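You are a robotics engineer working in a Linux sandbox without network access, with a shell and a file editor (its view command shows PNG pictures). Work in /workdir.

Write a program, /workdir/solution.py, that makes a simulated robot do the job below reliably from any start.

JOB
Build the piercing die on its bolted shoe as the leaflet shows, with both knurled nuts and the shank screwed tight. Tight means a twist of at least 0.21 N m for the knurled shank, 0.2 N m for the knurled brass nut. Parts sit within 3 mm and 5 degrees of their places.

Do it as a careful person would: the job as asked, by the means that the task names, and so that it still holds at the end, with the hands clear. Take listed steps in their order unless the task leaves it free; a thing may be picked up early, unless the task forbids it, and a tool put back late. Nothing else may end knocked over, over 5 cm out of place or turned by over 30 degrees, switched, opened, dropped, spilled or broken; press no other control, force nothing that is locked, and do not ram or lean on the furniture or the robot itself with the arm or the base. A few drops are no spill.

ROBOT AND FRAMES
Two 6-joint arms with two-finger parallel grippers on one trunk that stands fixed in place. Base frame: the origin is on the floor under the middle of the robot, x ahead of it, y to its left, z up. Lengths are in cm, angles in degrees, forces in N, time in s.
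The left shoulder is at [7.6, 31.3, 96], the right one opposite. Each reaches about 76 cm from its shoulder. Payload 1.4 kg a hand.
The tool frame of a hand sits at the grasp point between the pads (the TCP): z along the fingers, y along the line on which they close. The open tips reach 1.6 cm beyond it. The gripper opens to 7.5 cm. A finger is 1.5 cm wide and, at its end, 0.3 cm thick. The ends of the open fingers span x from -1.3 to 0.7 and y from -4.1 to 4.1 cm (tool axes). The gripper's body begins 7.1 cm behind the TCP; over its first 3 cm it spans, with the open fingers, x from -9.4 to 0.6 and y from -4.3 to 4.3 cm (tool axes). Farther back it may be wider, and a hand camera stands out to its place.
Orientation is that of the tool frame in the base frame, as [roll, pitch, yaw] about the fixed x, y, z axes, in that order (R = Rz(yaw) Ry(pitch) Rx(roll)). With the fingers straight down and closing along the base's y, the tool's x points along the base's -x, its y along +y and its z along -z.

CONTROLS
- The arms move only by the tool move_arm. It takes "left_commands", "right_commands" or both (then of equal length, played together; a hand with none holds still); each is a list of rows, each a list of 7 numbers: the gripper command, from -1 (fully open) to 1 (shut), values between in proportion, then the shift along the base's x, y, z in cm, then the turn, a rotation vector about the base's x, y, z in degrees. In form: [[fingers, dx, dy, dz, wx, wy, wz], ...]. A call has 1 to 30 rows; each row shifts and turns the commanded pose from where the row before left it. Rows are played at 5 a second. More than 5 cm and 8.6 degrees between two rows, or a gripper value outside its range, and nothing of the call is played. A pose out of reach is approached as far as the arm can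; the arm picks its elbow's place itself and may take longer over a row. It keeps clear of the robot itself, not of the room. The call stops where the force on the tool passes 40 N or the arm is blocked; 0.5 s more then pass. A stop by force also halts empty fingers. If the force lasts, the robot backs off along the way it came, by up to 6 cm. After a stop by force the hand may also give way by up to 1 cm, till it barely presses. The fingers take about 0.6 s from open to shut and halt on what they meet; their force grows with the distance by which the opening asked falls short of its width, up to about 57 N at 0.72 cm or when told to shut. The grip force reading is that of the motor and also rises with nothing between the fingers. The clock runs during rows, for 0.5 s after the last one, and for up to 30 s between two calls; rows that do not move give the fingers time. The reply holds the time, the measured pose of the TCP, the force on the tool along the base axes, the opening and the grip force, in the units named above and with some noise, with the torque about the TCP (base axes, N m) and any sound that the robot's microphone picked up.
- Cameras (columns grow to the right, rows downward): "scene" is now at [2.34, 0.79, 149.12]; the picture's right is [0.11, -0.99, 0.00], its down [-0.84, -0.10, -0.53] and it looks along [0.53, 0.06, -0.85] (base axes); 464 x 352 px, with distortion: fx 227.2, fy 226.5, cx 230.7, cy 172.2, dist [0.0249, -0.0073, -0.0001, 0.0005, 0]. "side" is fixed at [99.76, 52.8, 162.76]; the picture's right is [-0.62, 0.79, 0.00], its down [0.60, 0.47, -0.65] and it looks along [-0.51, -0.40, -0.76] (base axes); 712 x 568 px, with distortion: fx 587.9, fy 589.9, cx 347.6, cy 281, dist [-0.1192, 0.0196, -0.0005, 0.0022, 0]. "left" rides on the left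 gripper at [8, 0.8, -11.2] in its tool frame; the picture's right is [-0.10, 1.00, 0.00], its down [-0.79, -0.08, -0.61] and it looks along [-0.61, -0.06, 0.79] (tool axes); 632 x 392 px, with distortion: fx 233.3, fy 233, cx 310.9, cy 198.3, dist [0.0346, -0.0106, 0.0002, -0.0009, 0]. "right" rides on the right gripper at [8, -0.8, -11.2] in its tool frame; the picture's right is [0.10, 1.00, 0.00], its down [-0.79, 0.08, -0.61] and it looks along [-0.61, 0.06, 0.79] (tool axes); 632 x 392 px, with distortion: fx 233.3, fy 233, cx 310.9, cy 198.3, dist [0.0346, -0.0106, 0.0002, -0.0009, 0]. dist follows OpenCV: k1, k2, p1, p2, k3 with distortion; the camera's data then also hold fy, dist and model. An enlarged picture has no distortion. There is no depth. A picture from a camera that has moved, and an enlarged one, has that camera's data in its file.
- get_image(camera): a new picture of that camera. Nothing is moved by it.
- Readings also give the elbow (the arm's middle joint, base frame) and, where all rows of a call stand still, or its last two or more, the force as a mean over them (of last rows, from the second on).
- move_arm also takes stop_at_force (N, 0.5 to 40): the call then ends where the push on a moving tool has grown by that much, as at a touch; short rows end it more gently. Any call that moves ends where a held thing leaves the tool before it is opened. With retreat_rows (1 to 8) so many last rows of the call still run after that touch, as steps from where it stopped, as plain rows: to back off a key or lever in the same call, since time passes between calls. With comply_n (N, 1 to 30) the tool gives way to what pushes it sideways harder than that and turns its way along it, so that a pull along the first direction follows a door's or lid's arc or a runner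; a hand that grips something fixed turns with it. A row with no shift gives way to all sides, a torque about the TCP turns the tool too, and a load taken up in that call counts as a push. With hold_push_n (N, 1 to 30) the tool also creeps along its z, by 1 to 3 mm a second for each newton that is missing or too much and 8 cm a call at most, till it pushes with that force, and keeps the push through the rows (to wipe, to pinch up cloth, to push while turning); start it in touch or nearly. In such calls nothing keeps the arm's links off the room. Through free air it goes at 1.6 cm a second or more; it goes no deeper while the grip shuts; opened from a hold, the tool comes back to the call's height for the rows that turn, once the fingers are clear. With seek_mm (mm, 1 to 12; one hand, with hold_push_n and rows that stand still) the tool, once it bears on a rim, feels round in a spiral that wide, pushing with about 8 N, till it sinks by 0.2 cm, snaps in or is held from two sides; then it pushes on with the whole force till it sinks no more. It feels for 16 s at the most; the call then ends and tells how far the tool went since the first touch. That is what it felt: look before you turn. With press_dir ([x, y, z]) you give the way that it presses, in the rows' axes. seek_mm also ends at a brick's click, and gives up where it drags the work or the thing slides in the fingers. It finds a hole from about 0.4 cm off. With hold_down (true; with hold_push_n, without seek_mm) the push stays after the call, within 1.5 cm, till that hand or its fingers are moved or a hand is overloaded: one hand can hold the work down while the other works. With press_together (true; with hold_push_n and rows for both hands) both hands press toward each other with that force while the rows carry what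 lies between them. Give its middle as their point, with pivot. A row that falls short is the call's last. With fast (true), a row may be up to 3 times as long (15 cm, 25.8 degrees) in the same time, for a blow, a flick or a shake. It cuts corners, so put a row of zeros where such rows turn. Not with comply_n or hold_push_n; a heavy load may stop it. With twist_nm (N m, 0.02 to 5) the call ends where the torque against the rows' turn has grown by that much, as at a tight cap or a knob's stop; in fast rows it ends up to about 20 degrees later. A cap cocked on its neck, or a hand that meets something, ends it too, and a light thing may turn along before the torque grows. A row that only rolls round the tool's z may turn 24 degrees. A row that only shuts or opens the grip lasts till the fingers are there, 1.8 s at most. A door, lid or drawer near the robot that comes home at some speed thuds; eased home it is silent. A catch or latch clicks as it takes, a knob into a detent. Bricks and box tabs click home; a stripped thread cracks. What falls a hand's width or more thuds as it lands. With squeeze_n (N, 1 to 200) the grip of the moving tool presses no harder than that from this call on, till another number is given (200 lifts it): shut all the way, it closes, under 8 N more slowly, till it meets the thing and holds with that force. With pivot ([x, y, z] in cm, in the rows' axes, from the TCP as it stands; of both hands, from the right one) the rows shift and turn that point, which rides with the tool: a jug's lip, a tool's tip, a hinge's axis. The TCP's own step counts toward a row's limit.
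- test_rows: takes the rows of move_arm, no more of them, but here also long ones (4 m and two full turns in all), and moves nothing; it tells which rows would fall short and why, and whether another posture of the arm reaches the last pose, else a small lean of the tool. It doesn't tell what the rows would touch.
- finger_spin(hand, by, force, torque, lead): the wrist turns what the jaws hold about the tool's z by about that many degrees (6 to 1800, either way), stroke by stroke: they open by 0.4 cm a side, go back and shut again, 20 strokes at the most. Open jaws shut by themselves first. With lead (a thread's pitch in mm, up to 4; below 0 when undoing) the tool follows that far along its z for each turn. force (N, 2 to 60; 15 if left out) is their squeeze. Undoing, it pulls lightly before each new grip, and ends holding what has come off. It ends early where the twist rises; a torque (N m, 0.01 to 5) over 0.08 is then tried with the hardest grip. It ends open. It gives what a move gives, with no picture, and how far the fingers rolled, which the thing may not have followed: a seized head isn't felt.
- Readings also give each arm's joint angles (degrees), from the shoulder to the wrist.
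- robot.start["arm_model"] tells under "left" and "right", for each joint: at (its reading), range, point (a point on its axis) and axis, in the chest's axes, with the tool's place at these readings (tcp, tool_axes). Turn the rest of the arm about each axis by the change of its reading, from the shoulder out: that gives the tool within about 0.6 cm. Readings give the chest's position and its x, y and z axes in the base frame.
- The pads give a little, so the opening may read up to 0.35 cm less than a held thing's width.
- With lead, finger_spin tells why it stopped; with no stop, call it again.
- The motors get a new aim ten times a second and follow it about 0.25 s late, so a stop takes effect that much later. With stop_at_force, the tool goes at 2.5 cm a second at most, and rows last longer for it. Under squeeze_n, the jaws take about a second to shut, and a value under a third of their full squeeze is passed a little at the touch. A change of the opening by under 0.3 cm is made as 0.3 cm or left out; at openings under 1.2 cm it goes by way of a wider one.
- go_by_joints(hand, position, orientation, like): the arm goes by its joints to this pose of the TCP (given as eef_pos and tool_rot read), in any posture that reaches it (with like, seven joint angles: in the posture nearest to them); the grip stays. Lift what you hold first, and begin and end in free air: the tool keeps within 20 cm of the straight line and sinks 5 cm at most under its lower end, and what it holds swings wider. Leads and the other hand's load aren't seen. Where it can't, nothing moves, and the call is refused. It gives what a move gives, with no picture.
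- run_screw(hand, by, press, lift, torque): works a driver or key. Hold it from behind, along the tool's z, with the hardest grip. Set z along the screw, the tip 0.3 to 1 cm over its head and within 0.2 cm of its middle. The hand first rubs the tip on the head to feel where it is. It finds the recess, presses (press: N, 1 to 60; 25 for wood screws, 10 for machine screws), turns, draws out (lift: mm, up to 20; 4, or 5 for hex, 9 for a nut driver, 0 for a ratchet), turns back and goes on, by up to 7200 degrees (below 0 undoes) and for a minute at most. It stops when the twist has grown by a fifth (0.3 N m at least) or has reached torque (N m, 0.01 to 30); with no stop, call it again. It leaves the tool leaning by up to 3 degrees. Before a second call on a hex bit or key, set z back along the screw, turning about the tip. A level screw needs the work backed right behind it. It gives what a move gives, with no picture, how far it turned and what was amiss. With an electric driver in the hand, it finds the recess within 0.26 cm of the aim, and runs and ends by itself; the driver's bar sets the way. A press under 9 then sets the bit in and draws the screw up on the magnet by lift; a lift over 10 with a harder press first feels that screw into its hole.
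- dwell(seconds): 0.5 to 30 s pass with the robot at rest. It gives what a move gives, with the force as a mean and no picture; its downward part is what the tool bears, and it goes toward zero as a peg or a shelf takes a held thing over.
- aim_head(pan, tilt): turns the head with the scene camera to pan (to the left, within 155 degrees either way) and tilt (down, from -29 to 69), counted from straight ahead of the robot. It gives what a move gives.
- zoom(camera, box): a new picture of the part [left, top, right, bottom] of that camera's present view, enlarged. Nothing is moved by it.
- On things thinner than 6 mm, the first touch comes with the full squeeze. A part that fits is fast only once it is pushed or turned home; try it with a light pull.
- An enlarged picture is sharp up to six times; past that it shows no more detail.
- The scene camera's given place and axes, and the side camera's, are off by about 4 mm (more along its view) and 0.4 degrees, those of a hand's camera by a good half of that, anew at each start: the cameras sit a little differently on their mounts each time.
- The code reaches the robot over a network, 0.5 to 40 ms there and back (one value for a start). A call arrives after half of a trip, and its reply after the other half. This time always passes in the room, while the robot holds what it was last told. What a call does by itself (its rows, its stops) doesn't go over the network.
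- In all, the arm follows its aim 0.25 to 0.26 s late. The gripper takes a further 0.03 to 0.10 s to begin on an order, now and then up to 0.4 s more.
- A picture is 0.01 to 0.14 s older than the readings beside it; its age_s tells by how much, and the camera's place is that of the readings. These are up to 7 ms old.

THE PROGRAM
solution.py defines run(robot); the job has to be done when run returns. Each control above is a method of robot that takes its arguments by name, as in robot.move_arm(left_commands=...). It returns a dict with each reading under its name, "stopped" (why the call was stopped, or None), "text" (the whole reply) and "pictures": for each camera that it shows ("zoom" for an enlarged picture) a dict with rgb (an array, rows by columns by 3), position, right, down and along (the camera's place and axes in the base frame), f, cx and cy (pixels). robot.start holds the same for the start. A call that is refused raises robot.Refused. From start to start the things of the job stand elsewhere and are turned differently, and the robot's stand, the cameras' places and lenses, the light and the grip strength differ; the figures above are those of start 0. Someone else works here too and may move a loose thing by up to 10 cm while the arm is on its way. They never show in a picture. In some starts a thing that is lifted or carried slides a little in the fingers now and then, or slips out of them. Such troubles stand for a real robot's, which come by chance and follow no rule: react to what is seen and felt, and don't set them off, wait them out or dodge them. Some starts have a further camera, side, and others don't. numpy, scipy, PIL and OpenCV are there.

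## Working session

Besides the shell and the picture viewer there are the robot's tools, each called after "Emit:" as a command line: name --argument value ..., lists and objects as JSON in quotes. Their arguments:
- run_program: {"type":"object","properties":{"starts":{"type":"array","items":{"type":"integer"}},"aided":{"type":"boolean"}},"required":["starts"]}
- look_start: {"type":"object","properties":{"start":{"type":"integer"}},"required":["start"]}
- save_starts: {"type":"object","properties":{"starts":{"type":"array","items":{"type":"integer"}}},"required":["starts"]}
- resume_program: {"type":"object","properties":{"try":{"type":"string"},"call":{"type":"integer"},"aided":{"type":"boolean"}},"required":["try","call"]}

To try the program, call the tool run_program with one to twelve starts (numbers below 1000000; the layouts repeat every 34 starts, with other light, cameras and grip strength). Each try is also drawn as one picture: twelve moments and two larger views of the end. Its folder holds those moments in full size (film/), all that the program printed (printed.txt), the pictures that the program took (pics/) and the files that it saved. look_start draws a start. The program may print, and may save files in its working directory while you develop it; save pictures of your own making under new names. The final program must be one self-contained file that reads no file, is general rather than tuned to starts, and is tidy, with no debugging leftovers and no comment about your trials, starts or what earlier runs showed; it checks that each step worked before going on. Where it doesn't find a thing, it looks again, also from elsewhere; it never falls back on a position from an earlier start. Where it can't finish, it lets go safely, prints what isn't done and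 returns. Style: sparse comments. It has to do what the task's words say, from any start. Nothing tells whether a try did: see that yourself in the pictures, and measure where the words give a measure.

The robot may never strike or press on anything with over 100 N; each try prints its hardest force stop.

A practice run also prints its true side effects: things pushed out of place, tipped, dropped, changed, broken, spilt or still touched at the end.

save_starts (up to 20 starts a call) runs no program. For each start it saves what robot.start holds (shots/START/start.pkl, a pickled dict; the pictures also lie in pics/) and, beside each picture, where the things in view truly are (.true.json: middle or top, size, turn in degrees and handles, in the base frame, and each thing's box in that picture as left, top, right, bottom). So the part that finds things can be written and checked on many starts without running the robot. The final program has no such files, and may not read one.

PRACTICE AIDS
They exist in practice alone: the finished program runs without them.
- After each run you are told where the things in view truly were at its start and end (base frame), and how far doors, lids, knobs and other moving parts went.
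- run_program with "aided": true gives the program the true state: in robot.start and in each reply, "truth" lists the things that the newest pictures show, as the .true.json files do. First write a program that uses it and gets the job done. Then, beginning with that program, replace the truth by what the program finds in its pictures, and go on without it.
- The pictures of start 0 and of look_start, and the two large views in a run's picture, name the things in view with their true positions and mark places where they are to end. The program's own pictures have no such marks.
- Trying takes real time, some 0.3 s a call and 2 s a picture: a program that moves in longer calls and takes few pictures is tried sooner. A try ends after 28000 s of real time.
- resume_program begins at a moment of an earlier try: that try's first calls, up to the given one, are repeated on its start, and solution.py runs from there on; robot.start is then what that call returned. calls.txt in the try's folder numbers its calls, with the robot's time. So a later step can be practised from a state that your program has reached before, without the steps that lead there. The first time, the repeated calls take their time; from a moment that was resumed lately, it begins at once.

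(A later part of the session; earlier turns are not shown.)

```bash
cd /workdir; ls; wc -l src/*.py
```

```text
pics
runs
shots
solution.py
src
start0
tools
   294 src/a_geom.py
    71 src/b_parts.py
   242 src/c_fit.py
   257 src/d_find.py
    76 src/dev_main.py
   246 src/e_arm.py
    19 src/exp1.py
    52 src/exp2.py
    54 src/exp3.py
    33 src/exp4.py
   229 src/f_plan.py
   361 src/g_job.py
    68 src/kin0.py
    41 src/x_exp.py
    23 src/x_try.py
  2066 total
```

```bash
cd /workdir; cat src/a_geom.py src/b_parts.py
```

```text
from collections import namedtuple
from functools import cached_property, lru_cache

import cv2
import numpy as np
from scipy.linalg import block_diag
from scipy.spatial.transform import Rotation

X, Y, Z = np.eye(3)
TABLE = 74.0


# ---------------------------------------------------------------- frames

def turn(vec):
    return cv2.Rodrigues(np.radians(np.asarray(vec, float)))[0]


def turn_of(R):
    return Rotation.from_matrix(R).as_rotvec(degrees=True)


def frame(p=(0, 0, 0), R=None):
    T = np.eye(4)
    T[:3, 3] = p
    if R is not None:
        T[:3, :3] = R
    return T


def hinge(axis, degrees):
    """Frames turned about x, y or z (0, 1, 2) by an angle or an array of them."""
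    a, i, j = np.radians(degrees), (axis + 1) % 3, (axis + 2) % 3
    T = np.tile(np.eye(4), np.shape(a) + (1, 1))
    T[..., i, i] = T[..., j, j] = np.cos(a)
    T[..., j, i], T[..., i, j] = np.sin(a), -np.sin(a)
    return T


def inv(T):
    return np.linalg.inv(T)


def apply(T, P):
    return np.asarray(P) @ T[:3, :3].T + T[:3, 3]


def flat(x, y, z, yaw=0.0):
    return frame((x, y, z), turn(Z * yaw))


def shifted(T, d):
    return frame(d) @ T


def nudged(T, d, about):
    """T shifted by d[:3] and turned by d[3:] about a point."""
    R = turn(d[3:])
    return frame(about + R @ (T[:3, 3] - about) + d[:3], R @ T[:3, :3])


def difference(A, B, point=np.zeros(3)):
    """The shift of a point of a frame, and the turn, that lead from pose A to pose B."""
    return np.r_[apply(B, point) - apply(A, point), turn_of(B[:3, :3] @ A[:3, :3].T)]


def heading(v):
    return np.degrees(np.arctan2(v[1], v[0]))


def angle(a, b):
    return np.degrees(np.arctan2(norm(np.cross(a, b)), np.dot(a, b)))


def norm(v):
    return np.linalg.norm(v, axis=-1)


def unit(v):
    return v / (norm(v)[..., None] + 1e-12)


def wrap(a, period=360.0):
    return (a + period / 2) % period - period / 2


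def swing(a, b):
    """The smallest turn that takes direction a to direction b."""
    return turn(unit(np.cross(a, b)) * angle(a, b))


# ---------------------------------------------------------------- solids

def segment(a, b, step):
    a, b = np.asarray(a, float), np.asarray(b, float)
    n = max(2, int(norm(b - a) / step))
    return a + np.outer((np.arange(n) + .5) / n, b - a), np.tile(unit(b - a), (n, 1))


def circle(x, y, z, r, step):
    n = max(12, int(2 * np.pi * r / step))
    a = (np.arange(n) + .5) * 2 * np.pi / n
    return np.c_[x + r * np.cos(a), y + r * np.sin(a), np.full(n, z)], np.c_[-np.sin(a), np.cos(a), np.zeros(n)]


class Round:
    """A turned solid along z, given by (z, radius) corners of its outside and of its bore."""

    def __init__(self, outside, bore=(), x=0.0, y=0.0, rims=None):
        self.outside, self.bore = np.array(outside, float), np.array(bore, float)
        self.x, self.y = x, y
        self.rims = list(outside) + list(bore) if rims is None else rims
        r = self.outside[:, 1].max()
        self.low = np.array([x - r, y - r, self.outside[0, 0]])
        self.high = np.array([x + r, y + r, self.outside[-1, 0]])

    def distance(self, P):
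        r, z = np.hypot(P[..., 0] - self.x, P[..., 1] - self.y), P[..., 2]
        out = r - np.interp(z, *self.outside.T)
        if len(self.bore):
            out = np.maximum(out, np.interp(z, *self.bore.T) - r)
        up = np.maximum(self.low[2] - z, z - self.high[2])
        return np.where((out > 0) & (up > 0), np.hypot(out, up), np.maximum(out, up))

    def edges(self, eye, step):
        found = [circle(self.x, self.y, z, r, step) for z, r in self.rims]
        dx, dy = eye[0] - self.x, eye[1] - self.y
        for (z0, r), (z1, r1) in zip(self.outside, self.outside[1:]):
            if abs(r - r1) < 1e-6 and z1 - z0 > .25 and np.hypot(dx, dy) > 1.2 * r:
                for side in (1, -1):
                    a = np.arctan2(dy, dx) + side * np.arccos(r / np.hypot(dx, dy))
                    x, y = self.x + r * np.cos(a), self.y + r * np.sin(a)
                    found.append(segment((x, y, z0), (x, y, z1), step))
        return found


class Slab:
    """A box with upright holes, given as (x, radius), along its middle line."""

    def __init__(self, length, width, z0, z1, holes=(), x=0.0):
        self.low = np.array([x - length / 2, -width / 2, z0])
        self.high = np.array([x + length / 2, width / 2, z1])
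        self.holes = holes

    def distance(self, P):
        d = np.maximum(self.low - P, P - self.high)
        out = norm(np.maximum(d, 0)) + np.minimum(d.max(-1), 0)
        for x, r in self.holes:
            out = np.maximum(out, r - np.hypot(P[..., 0] - x, P[..., 1]))
        return out

    def edges(self, eye, step):
        (x0, y0, z0), (x1, y1, z1) = self.low, self.high
        ring = [(x0, y0), (x1, y0), (x1, y1), (x0, y1)]
        found = []
        for a, b in zip(ring, ring[1:] + ring[:1]):
            found += [segment((*a, z), (*b, z), 1.5 * step) for z in (z0, z1)]
            found.append(segment((*a, z0), (*a, z1), 1.5 * step))
        return found + [circle(x, 0, z1, r, step) for x, r in self.holes]


def crosses(solid, A, B, margin, samples=24):
    """Which of the lines from the points A to the point B pass through a solid."""
    D = B - A
    D = np.where(np.abs(D) < 1e-9, 1e-9, D)
    t0, t1 = (solid.low - max(margin, 0) - A) / D, (solid.high + max(margin, 0) - A) / D
    near, far = np.maximum(np.minimum(t0, t1).max(1), 0), np.minimum(np.maximum(t0, t1).min(1), 1)
    hit = far > near
    if hit.any():
        t = near[hit, None] + (far - near)[hit, None] * ((np.arange(samples) + .5) / samples) ** 1.5
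        hit[hit] = solid.distance(A[hit, None] + t[..., None] * D[hit, None]).min(1) < margin
    return hit


class Finger:
    """One finger in the tool frame: a wedge whose inner face lies half the opening from the middle."""

    def __init__(self, side, opening):
        self.side, self.half = side, opening / 2
        ys = side * self.half, side * (self.half + 3.2)
        self.low, self.high = np.array([-9.6, min(ys), -7.3]), np.array([.65, max(ys), 1.6])

    @staticmethod
    def back(z):
        return np.interp(z, (-5.6, -4.2, 1.6), (-9.6, -5.9, -.6))

    @staticmethod
    def thickness(z):
        return np.interp(z, (-6, -1.3, 1.6), (3.1, .76, .22))

    def distance(self, P):
        x, u, z = P[..., 0], self.side * P[..., 1] - self.half, P[..., 2]
        return np.max([x - .65, .74 * (self.back(z) - x), -u, .92 * (u - self.thickness(z)), z - 1.6, -7.3 - z], 0)


class Lines:
    """Edges without a body."""

    def __init__(self, lines):
        self.lines = np.array(lines)
        self.low, self.high = self.lines.min((0, 1)), self.lines.max((0, 1))

    def distance(self, P):
        return np.ones(P.shape[:-1])

    def edges(self, eye, step):
        return [segment(a, b, step) for a, b in self.lines]


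class Shape:
    def __init__(self, name, solids, tint=None, grip=None):
        self.name, self.solids, self.tint, self.grip = name, solids, tint, grip
        self.low = np.min([s.low for s in solids], 0)
        self.high = np.max([s.high for s in solids], 0)
        self.middle, self.radius = (self.low + self.high) / 2, norm(self.high - self.low) / 2
        self.round = len(solids) == 1 and isinstance(solids[0], Round)

    def distance(self, P):
        return np.min([s.distance(P) for s in self.solids], 0)

    @cached_property
    def filling(self):
        axes = (np.linspace(a, b, int((b - a) / .15) + 2) for a, b in zip(self.low, self.high))
        P = np.stack(np.meshgrid(*axes), -1).reshape(-1, 3)
        return P[self.distance(P) < .03]

    @cached_property
    def skin(self):
        return np.random.default_rng(0).permutation(self.filling[self.distance(self.filling) > -.12])

    @cached_property
    def lying(self):
        """The pose in which a turned part rests on its side, top end toward x."""
        corners = self.solids[0].outside - (self.filling[:, 2].mean(), 0)
        leans = np.radians(np.arange(-25, 25.1, .5))
        heights = (np.outer(np.cos(leans), corners[:, 1]) + np.outer(np.sin(leans), corners[:, 0])).max(1)
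        R = turn(Y * (90 + np.degrees(leans[heights.argmin()])))
        return frame(Z * heights.min() - R @ Z * self.filling[:, 2].mean(), R)


def leeway(shift, turns, R=np.eye(3)):
    """Covariance of a pose from its spreads along (cm) and about (degrees) the axes R."""
    A = np.kron(np.eye(2), R) * np.maximum(np.r_[shift * np.ones(3), turns * np.ones(3)], 1e-3)
    return A @ A.T


class Body:
    """A shape at a pose. Once loosened, a fit may move it about its pivot."""

    def __init__(self, shape, pose):
        self.shape, self.pose = shape, pose
        self.give = self.expected = self.pivot = self.spread = None

    def loosen(self, give, pivot=None):
        self.give, self.expected = give, self.pose
        self.pivot = self.shape.middle if pivot is None else pivot
        return self

    @property
    def name(self):
        return self.shape.name

    @property
    def position(self):
        return self.pose[:3, 3]

    @property
    def axis(self):
        return self.pose[:3, 2]

    @property
    def middle(self):
        return apply(self.pose, self.shape.middle)

    def points(self, count=None):
        return apply(self.pose, self.shape.skin[:count])

    def distance(self, P):
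        return self.shape.distance(apply(inv(self.pose), P))

    def edges(self, eye, step):
        eye = apply(inv(self.pose), eye)
        P, D = (np.vstack(v) for v in zip(*(e for s in self.shape.solids for e in s.edges(eye, step))))
        seen = ~np.any([crosses(s, P, eye, -.015) for s in self.shape.solids], 0)
        return P[seen], D[seen]

    def hides(self, P, eye, margin):
        way = unit(P - eye)
        near = norm(np.cross(self.middle - eye, way)) < self.shape.radius + .2
        if near.any():
            back = inv(self.pose)
            P, eye = apply(back, P[near]), apply(back, eye)
            near[near] = np.any([crosses(s, P, eye, margin) for s in self.shape.solids], 0)
        return near


# ---------------------------------------------------------------- the kit

def tube(radius, height, bore):
    return Round([(0, radius), (height, radius)], [(0, bore), (height, bore)])


def pairs(*holes):
    return [(side * x, r) for x, r in holes for side in (1, -1)]


def stud(x, radius, z0, z1):
    top = [(z1 - .11, radius), (z1, radius - .11)]
    return Round([(z0, radius)] + top, x=x, rims=top)


# Where a part is held: its width there, the stretch of its axis with that width, and the height of the finger tips.
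Grip = namedtuple('Grip', 'width low high tip')

SHOE = Shape('shoe', [Slab(22, 8.38, 0, 2.39, pairs((8.5, .815)))]
             + [Slab(2.6, 5.95, 0, .85, x=x) for x in (12.3, -12.3)]
             + [stud(x, .39, 2.39, 7.39) for x in (4, -4)]
             + [Round([(.85, .72), (1.4, .72)], x=x, y=y, rims=[(1.4, .62)]) for x in (12.35, -12.35) for y in (1.6, -1.6)], 'grey')
RACK_HOLES = [(-8.6, .91), (-3.6, .91), (.9, .5), (4.9, .5), (8.7, .38)]
RACK = Shape('rack', [Slab(21.9, 4.8, 0, 2.83, RACK_HOLES)], 'beech')
LEAFLET = Shape('leaflet', [Slab(42, .5, 0, 31)], 'grey')

BLOCK = Shape('block', [Slab(10.4, 4.6, 0, 1.6, pairs((4, .435), (1.6, .822)) + [(0, .325)])], 'grey', Grip(4.6, 0, 1.6, .3))
STRIPPER = Shape('stripper', [Slab(10.4, 4.6, 0, .8, pairs((4, .44), (1.6, .48)))], 'gold', Grip(4.6, 0, .8, .15))
HOLDER = Shape('holder', [Slab(21.6, 4.6, 0, 1.4, pairs((8.5, 1.245), (1.6, .425))), stud(0, .5, 1.4, 4.4)],
               'red', Grip(1, 1.4, 4.3, 1.8))
BUTTON = Shape('button', [Round([(0, .695), (.105, .8), (1.495, .8), (1.6, .695)], [(0, .436), (1.6, .436)])],
               'grey', Grip(1.6, .1, 1.5, .85))
PIN = Shape('pin', [Round([(0, .3), (1.19, .3), (1.2, .6), (1.95, .6), (2.1, .45)])], 'grey', Grip(1.2, 1.2, 1.95, 1.2))
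SPACER = Shape('spacer', [tube(1.1, 1, .447)], 'green', Grip(2.2, 0, 1, .2))
NUT = Shape('nut', [Round([(0, 1.2), (1.2, 1.2)], [(0, .42), (1.11, .42), (1.2, .51)])], 'gold', Grip(2.4, 0, 1.2, .3))
PILLAR = Shape('pillar', [Round([(0, .65), (.15, .8), (10.65, .8), (10.8, .65)])], 'grey', Grip(1.6, .15, 10.65, 8.2))
SPRING = Shape('spring', [tube(1.6, 5.2, .913)], 'blue', Grip(3.2, 0, 5.2, 3))
BUSH = Shape('bush', [Round([(0, 1.7), (.7, 1.7), (.71, 1.218), (2.25, 1.218), (2.4, 1.07)], [(0, .828), (2.4, .828)])],
             'gold', Grip(2.44, .7, 2.25, .9))
PUNCH = Shape('punch', [Round([(0, .4), (4.59, .4), (4.6, .65), (5.24, .65), (5.3, .59)])], 'grey', Grip(1.3, 4.6, 5.25, 4.45))
DISC = Shape('disc', [tube(2.6, .8, .528)], 'grey', Grip(5.2, 0, .8, .15))
SHANK = Shape('shank', [Round([(0, 1.52), (1.19, 1.52), (1.2, 1.21), (4.17, 1.21), (4.37, 1.01)], [(0, .55), (1.6, .55), (1.61, -2)],
                              rims=[(0, 1.52), (0, .55), (1.19, 1.52), (1.2, 1.21), (4.17, 1.21), (4.37, 1.01)])],
              'grey', Grip(2.4, 1.2, 4.15, 1.8))

# Colours as (log red/green, log green/blue) against the table's wood, and how far they may stray.
TINTS = dict(red=(.9, -.13, .45), gold=(.15, .85, .55), green=(-.75, .13, .4), blue=(-.5, -.8, .3),
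             grey=(-.2, -.36, .26), beech=(.11, .05, .07), wood=(0, 0, .1))

REVERSIBLE = (BUTTON, SPACER, NUT, PILLAR, SPRING, DISC)
UNSTEADY = (PIN, PILLAR, PUNCH)

# Where each part goes on the shoe: its x and z there, the part that guides it in, the level at which that begins,
# and how far above its seat the fingers have to let it go.
Seat = namedtuple('Seat', 'shape x z guide entry drop')
SEATS = [Seat(shape, x, *rest) for shape, xs, *rest in (
    (BLOCK, (0,), 2.39, SHOE, 7.39, 0),
    (BUTTON, (-1.6, 1.6), 2.39, BLOCK, 3.99, .9),
    (PIN, (0,), 2.79, BLOCK, 3.99, .2),
    (SPACER, (-4, 4), 3.99, SHOE, 7.39, 0),
    (STRIPPER, (0,), 4.99, SHOE, 7.39, 0),
    (NUT, (-4, 4), 5.79, SHOE, 7.39, 0),
    (PILLAR, (-8.5, 8.5), 0, SHOE, 2.39, 0),
    (SPRING, (-8.5, 8.5), 2.39, PILLAR, 10.8, 0),
    (BUSH, (-8.5, 8.5), 7.59, PILLAR, 10.8, 0),
    (HOLDER, (0,), 8.29, BUSH, 9.99, 0),
    (PUNCH, (-1.6, 1.6), 5.09, HOLDER, 9.69, .35),
    (DISC, (0,), 10.39, HOLDER, 12.69, 0),
    (SHANK, (0,), 11.19, HOLDER, 12.69, 0)) for x in xs]
```

```bash
cd /workdir; cat src/e_arm.py
```

```text
# ---------------------------------------------------------------- the arms

# Joints: azimuth, shoulder, elbow, wrist pitch, wrist yaw, roll.
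LIMITS = np.array([[-140, -84, 22, -86, -86, -116], [140, 114, 171, 86, 86, 116]], float)
PLAY = np.array([.28, 1.15, .42, .45, .5, .42])
LASH = np.array([.16, 0, 0, 0, .09, .05])
FLEX = np.array([.05, .07, .02, 0, 0, 0])
SCATTER = np.array([.08, .2, .25, .15, .12, .12])
DOWN = frame(R=np.diag([-1., 1, -1]))
TOOL = frame((-4.4, 0, -16.63)) @ DOWN
UPPER, FORE = 26.4, np.array([24.5, 0, 6])
WIDEST, TIP = 7.5, 1.6
FINGER_RIMS = Shape('fingers', [Lines([[(x, side * (WIDEST / 2 + y), z) for x, y, z in line] for side in (1, -1) for line in (
    ((.65, .353, 1.1), (.65, .719, -1)), ((.65, .973, -1.7), (.65, 2.014, -4.2)), ((-1.6, .031, .5), (-4.35, .221, -2.5)))])])


class Trouble(Exception):
    """A step did not work out."""


def base_of(side):
    return np.array([6., 30 * side, 96])


def forward(side, q):
    a, s, e, w, v, r = np.moveaxis(q, -1, 0)
    return (frame(base_of(side)) @ hinge(2, a) @ frame(2 * X) @ hinge(1, s) @ frame(UPPER * Z) @ hinge(1, e - 90)
            @ frame(FORE) @ hinge(1, w - 90) @ frame(-7.4 * Z) @ hinge(0, v) @ hinge(2, r) @ TOOL)


def inverse(side, T):
    """Joint angles for tool poses; the elbow is straight for those out of reach."""
    W = T @ inv(TOOL)
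    x, y, z = np.moveaxis(W[..., :3, 3] - base_of(side), -1, 0)
    a = np.arctan2(y, x)
    M = hinge(2, -np.degrees(a)) @ W
    pitch = np.arctan2(M[..., 0, 2], M[..., 2, 2])
    x, z, fore = np.hypot(x, y) - 2 + 7.4 * np.sin(pitch), z + 7.4 * np.cos(pitch), norm(FORE)
    bend = np.arccos(np.clip((x * x + z * z - UPPER ** 2 - fore ** 2) / (2 * UPPER * fore), -1, 1))
    s = np.arctan2(x, z) - np.arctan2(fore * np.sin(bend), UPPER + fore * np.cos(bend))
    e = bend + np.arctan2(FORE[2], FORE[0])
    return np.degrees(np.stack([a, s, e, pitch - s - e + np.pi, -np.arcsin(np.clip(M[..., 1, 2], -1, 1)),
                                np.arctan2(M[..., 1, 0], M[..., 1, 1])], -1))


def slack(q):
    return np.minimum(q - LIMITS[0], LIMITS[1] - q).min(-1)


def jacobian(side, q, point=np.zeros(3)):
    T = forward(side, q + .01 * np.eye(7, 6))
    return np.array([difference(T[6], moved, point) for moved in T[:6]]).T / .01


def eased(rows):
    """Shares of a way after each of about so many rows, starting and ending gently."""
    steps = np.ones(int(np.ceil(rows)) + (rows > 1))
    steps[[0, -1]] = .5
    return np.cumsum(steps) / steps.sum()


def hand_shape(opening):
    return Shape('hand', [Finger(1, opening), Finger(-1, opening), Slab(10.4, max(8.8, opening + 6), -8.8, -6.1, x=-4.4)])


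class Arm:
    """One arm, with estimates of its joints' play, of how its readings err, and of the pose of what it holds."""

    def __init__(self, robot, name):
        self.robot, self.name, self.side = robot, name, 1 if name == 'left' else -1
        self.home = np.array([82. * self.side, 0, 100, 80, 0, 0])
        # The error: offsets of the six joints, a shift of the base, and a shift and turn that hold only nearby.
        self.error = np.zeros(15)
        self.nearby = leeway(.35, .45)
        self.doubt = block_diag(np.eye(6) * 1.5 ** 2, np.diag([1, 1, .1]), self.nearby)
        self.held = self.in_hand = self.q = self.aim = None
        self.fingers, self.play, self.gears = -1.0, PLAY.copy(), np.zeros(6)
        self.read(robot.start)
        self.lens = View(robot.start['pictures'][name])
        self.lens.pose = self.mount = inv(forward(self.side, self.motors)) @ self.lens.pose

    def read(self, reply):
        R = Rotation.from_euler('xyz', reply[self.name + '_tool_rot'], degrees=True).as_matrix()
        self.motors = inverse(self.side, frame(reply[self.name + '_eef_pos'], R))
        if self.aim is None:
            self.aim = self.motors
            self.aim_doubt = np.array([np.diag([1, (.15 * play) ** 2]) for play in PLAY])
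        self.gears = np.clip(self.gears, self.motors - LASH, self.motors + LASH)
        q = self.gears - FLEX * np.clip(self.aim - self.motors, -4, 4)
        if self.q is not None:
            moved = difference(forward(self.side, self.q), forward(self.side, q))
            keep = np.r_[np.ones(9), np.full(6, np.exp(-norm(moved[:3]) / 60 - norm(moved[3:]) / 150))]
            self.error *= keep
            self.doubt *= np.outer(keep, keep)
            self.doubt[9:, 9:] += self.nearby * (1 - keep[-1] ** 2)
        self.q, self.opening, self.reply = q, reply[self.name + '_gripper_width'], reply
        self.force = np.array(reply[self.name + '_ft_force'])
        self.bring_along()

    def bring_along(self):
        if self.held:
            self.held.pose = self.pose @ self.in_hand

    def pose_at(self, q):
        T = forward(self.side, q + self.error[:6])
        T[..., :3, 3] += self.error[6:9] + self.error[9:12]
        T[..., :3, :3] = turn(self.error[12:]) @ T[..., :3, :3]
        return T

    def joints_for(self, T):
        T = shifted(T, -self.error[6:9] - self.error[9:12])
        T[..., :3, :3] = turn(-self.error[12:]) @ T[..., :3, :3]
        return inverse(self.side, T) - self.error[:6]

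    @property
    def pose(self):
        return self.pose_at(self.q)

    # ------------------------------------------------------------ seeing

    def error_map(self):
        return np.c_[jacobian(self.side, self.q + self.error[:6]), np.eye(6, 3), np.eye(6)]

    def hand(self):
        """The hand as a body that a fit may move."""
        H = self.error_map()
        return Body(hand_shape(self.opening), self.pose).loosen(H @ self.doubt @ H.T + leeway(.05, .1), np.zeros(3))

    def learn(self, hand):
        gain = self.doubt @ self.error_map().T @ np.linalg.inv(hand.give)
        self.error += gain @ offset(hand)
        self.doubt -= gain @ (hand.give - hand.spread) @ gain.T
        self.error[9:] += difference(self.pose, hand.pose)
        self.bring_along()

    def picture(self, points, margin):
        """An enlarged view that takes in some points and a margin (cm) around them."""
        points = apply(inv(self.pose), points)
        uv, pad = self.lens.project(points), margin * self.lens.f / norm(points - self.lens.eye)[:, None]
        low, high = (np.clip(v, 0, self.lens.size) for v in ((uv - pad).min(0), (uv + pad).max(0)))
        size = self.lens.size * np.clip(((high - low) / self.lens.size).max(), 1 / 6, .9)
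        corner = np.clip((low + high - size) / 2, 0, self.lens.size - size)
        view = View(self.robot.zoom(camera=self.name, box=np.r_[corner, corner + size].round(1).tolist())['pictures']['zoom'])
        view.pose = self.pose @ self.mount
        return view

    def find_fingers(self):
        """Measures where the camera sits, from the outline of the open fingers."""
        view = self.picture(apply(self.pose, FINGER_RIMS.solids[0].lines.reshape(-1, 3)), .6)
        fingers = Body(FINGER_RIMS, self.pose).loosen(leeway(.25, 0))
        if lock_on([view], [fingers]) < .55:
            return False
        refine([view], [fingers], (), (2, 1.5))
        self.lens.pose = self.mount = shifted(self.mount, -apply(inv(self.pose), fingers.position))
        return True

    # ------------------------------------------------------------ moving

    def row(self, a, b):
        d = difference(forward(self.side, a), forward(self.side, b))
        parts = int(max(norm(d[:3]) / 4.9, norm(d[3:]) / 8.5)) + 1
        return [[self.fingers, *(d / parts).tolist()]] * parts

    def send(self, rows, **options):
        for k in range(0, len(rows), 30):
            reply = self.robot.move_arm(**{self.name + '_commands': rows[k:k + 30]}, **options)
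            if reply['stopped'] or options:
                self.aim = None
            self.read(reply)
            if reply['stopped']:
                return False
        return True

    def follow(self, path, touching=False):
        """Leads the joints along a path, each aimed ahead by its play. False if the move was stopped."""
        rows, start, last, rest, way = [], self.q, self.q, self.motors, np.zeros(6)
        for q in path:
            going = abs(q - last) > .3 * SCATTER
            way, last = np.where(going, np.sign(q - last), way), np.where(going, q, last)
            self.gears = np.where(going, q + FLEX * self.play * way, self.gears)
            rest = np.where(going, self.gears + LASH * way, rest)
            rows += self.row(self.aim, rest + self.play * way)
            self.aim = rest + self.play * way
        self.gears = self.gears - 2 * LASH * way * (abs(last - start) > 1)
        if not self.send(rows):
            return False
        self.aim_doubt[:, 0, 0] += np.minimum(.02 + .01 * abs(self.q - start).max(), .3) ** 2
        for j in np.flatnonzero(way * (not touching)):
            h, P = np.array([1, -way[j]]), self.aim_doubt[j]
            gain = P @ h / (h @ P @ h + SCATTER[j] ** 2)
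            change = gain * (self.motors[j] - rest[j])
            self.aim[j] += change[0]
            self.play[j] = np.clip(self.play[j] + change[1], .4 * PLAY[j], 2 * PLAY[j])
            self.aim_doubt[j] = P - np.outer(gain, h @ P) + np.diag([0, .01 * PLAY[j]]) ** 2
        return True

    def sweep(self, corners):
        """The path along straight lines in joint space."""
        path = []
        for a, b in zip(corners, corners[1:]):
            T = forward(self.side, np.linspace(a, b, 5))
            steps = np.array([difference(A, B) for A, B in zip(T, T[1:])])
            rows = 4 * max(norm(steps[:, :3]).max() / 4.3, norm(steps[:, 3:]).max() / 7.6)
            path += list(a + np.outer(eased(rows), b - a)) if rows > .01 else []
        return path or [corners[-1]]

    def line(self, goal, pace, point=np.zeros(3)):
        """The path that takes a point of the tool straight to where it is in the goal pose."""
        d, pivot = difference(self.pose, goal, point), apply(self.pose, point)
        shares = eased(max(norm(d[:3]) / pace, norm(d[3:]) / 7, .5))
        path = self.joints_for(np.array([nudged(self.pose, d * share, pivot) for share in shares]))
        if slack(path[-1]) < -3.5:
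            raise Trouble('out of reach')
        return path

    def glide(self, goal, pace=1.5, touching=False):
        return self.follow(self.line(goal, pace), touching)

    def trim(self, goal, weights, point=np.zeros(3), tries=3):
        """Corrects the pose with those joints that promise the least weighted miss, till that miss is below one."""
        for _ in range(tries):
            miss = weights @ difference(self.pose, goal, point)
            if norm(miss) < 1:
                break
            J = weights @ jacobian(self.side, self.q + self.error[:6], point)
            plans = []
            for code in range(64):
                used = J * (code >> np.arange(6) & 1)
                step = np.linalg.solve(used.T @ used + .05 * np.eye(6), used.T @ miss)
                plans.append((norm(miss - used @ step) ** 2 + .6 * np.sum((used * SCATTER) ** 2), code, step))
            _, code, step = min(plans)
            if not code:
                break
            if not self.follow(self.sweep([self.q, self.q + step])):
                return False
        return True

    def set_opening(self, opening):
        """The opening that the next move brings about."""
        self.fingers = float(np.clip(1 - 2 * opening / WIDEST, -1, 1))

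    def work_fingers(self, opening):
        self.set_opening(opening)
        self.send([[self.fingers] + [0.] * 6])
```

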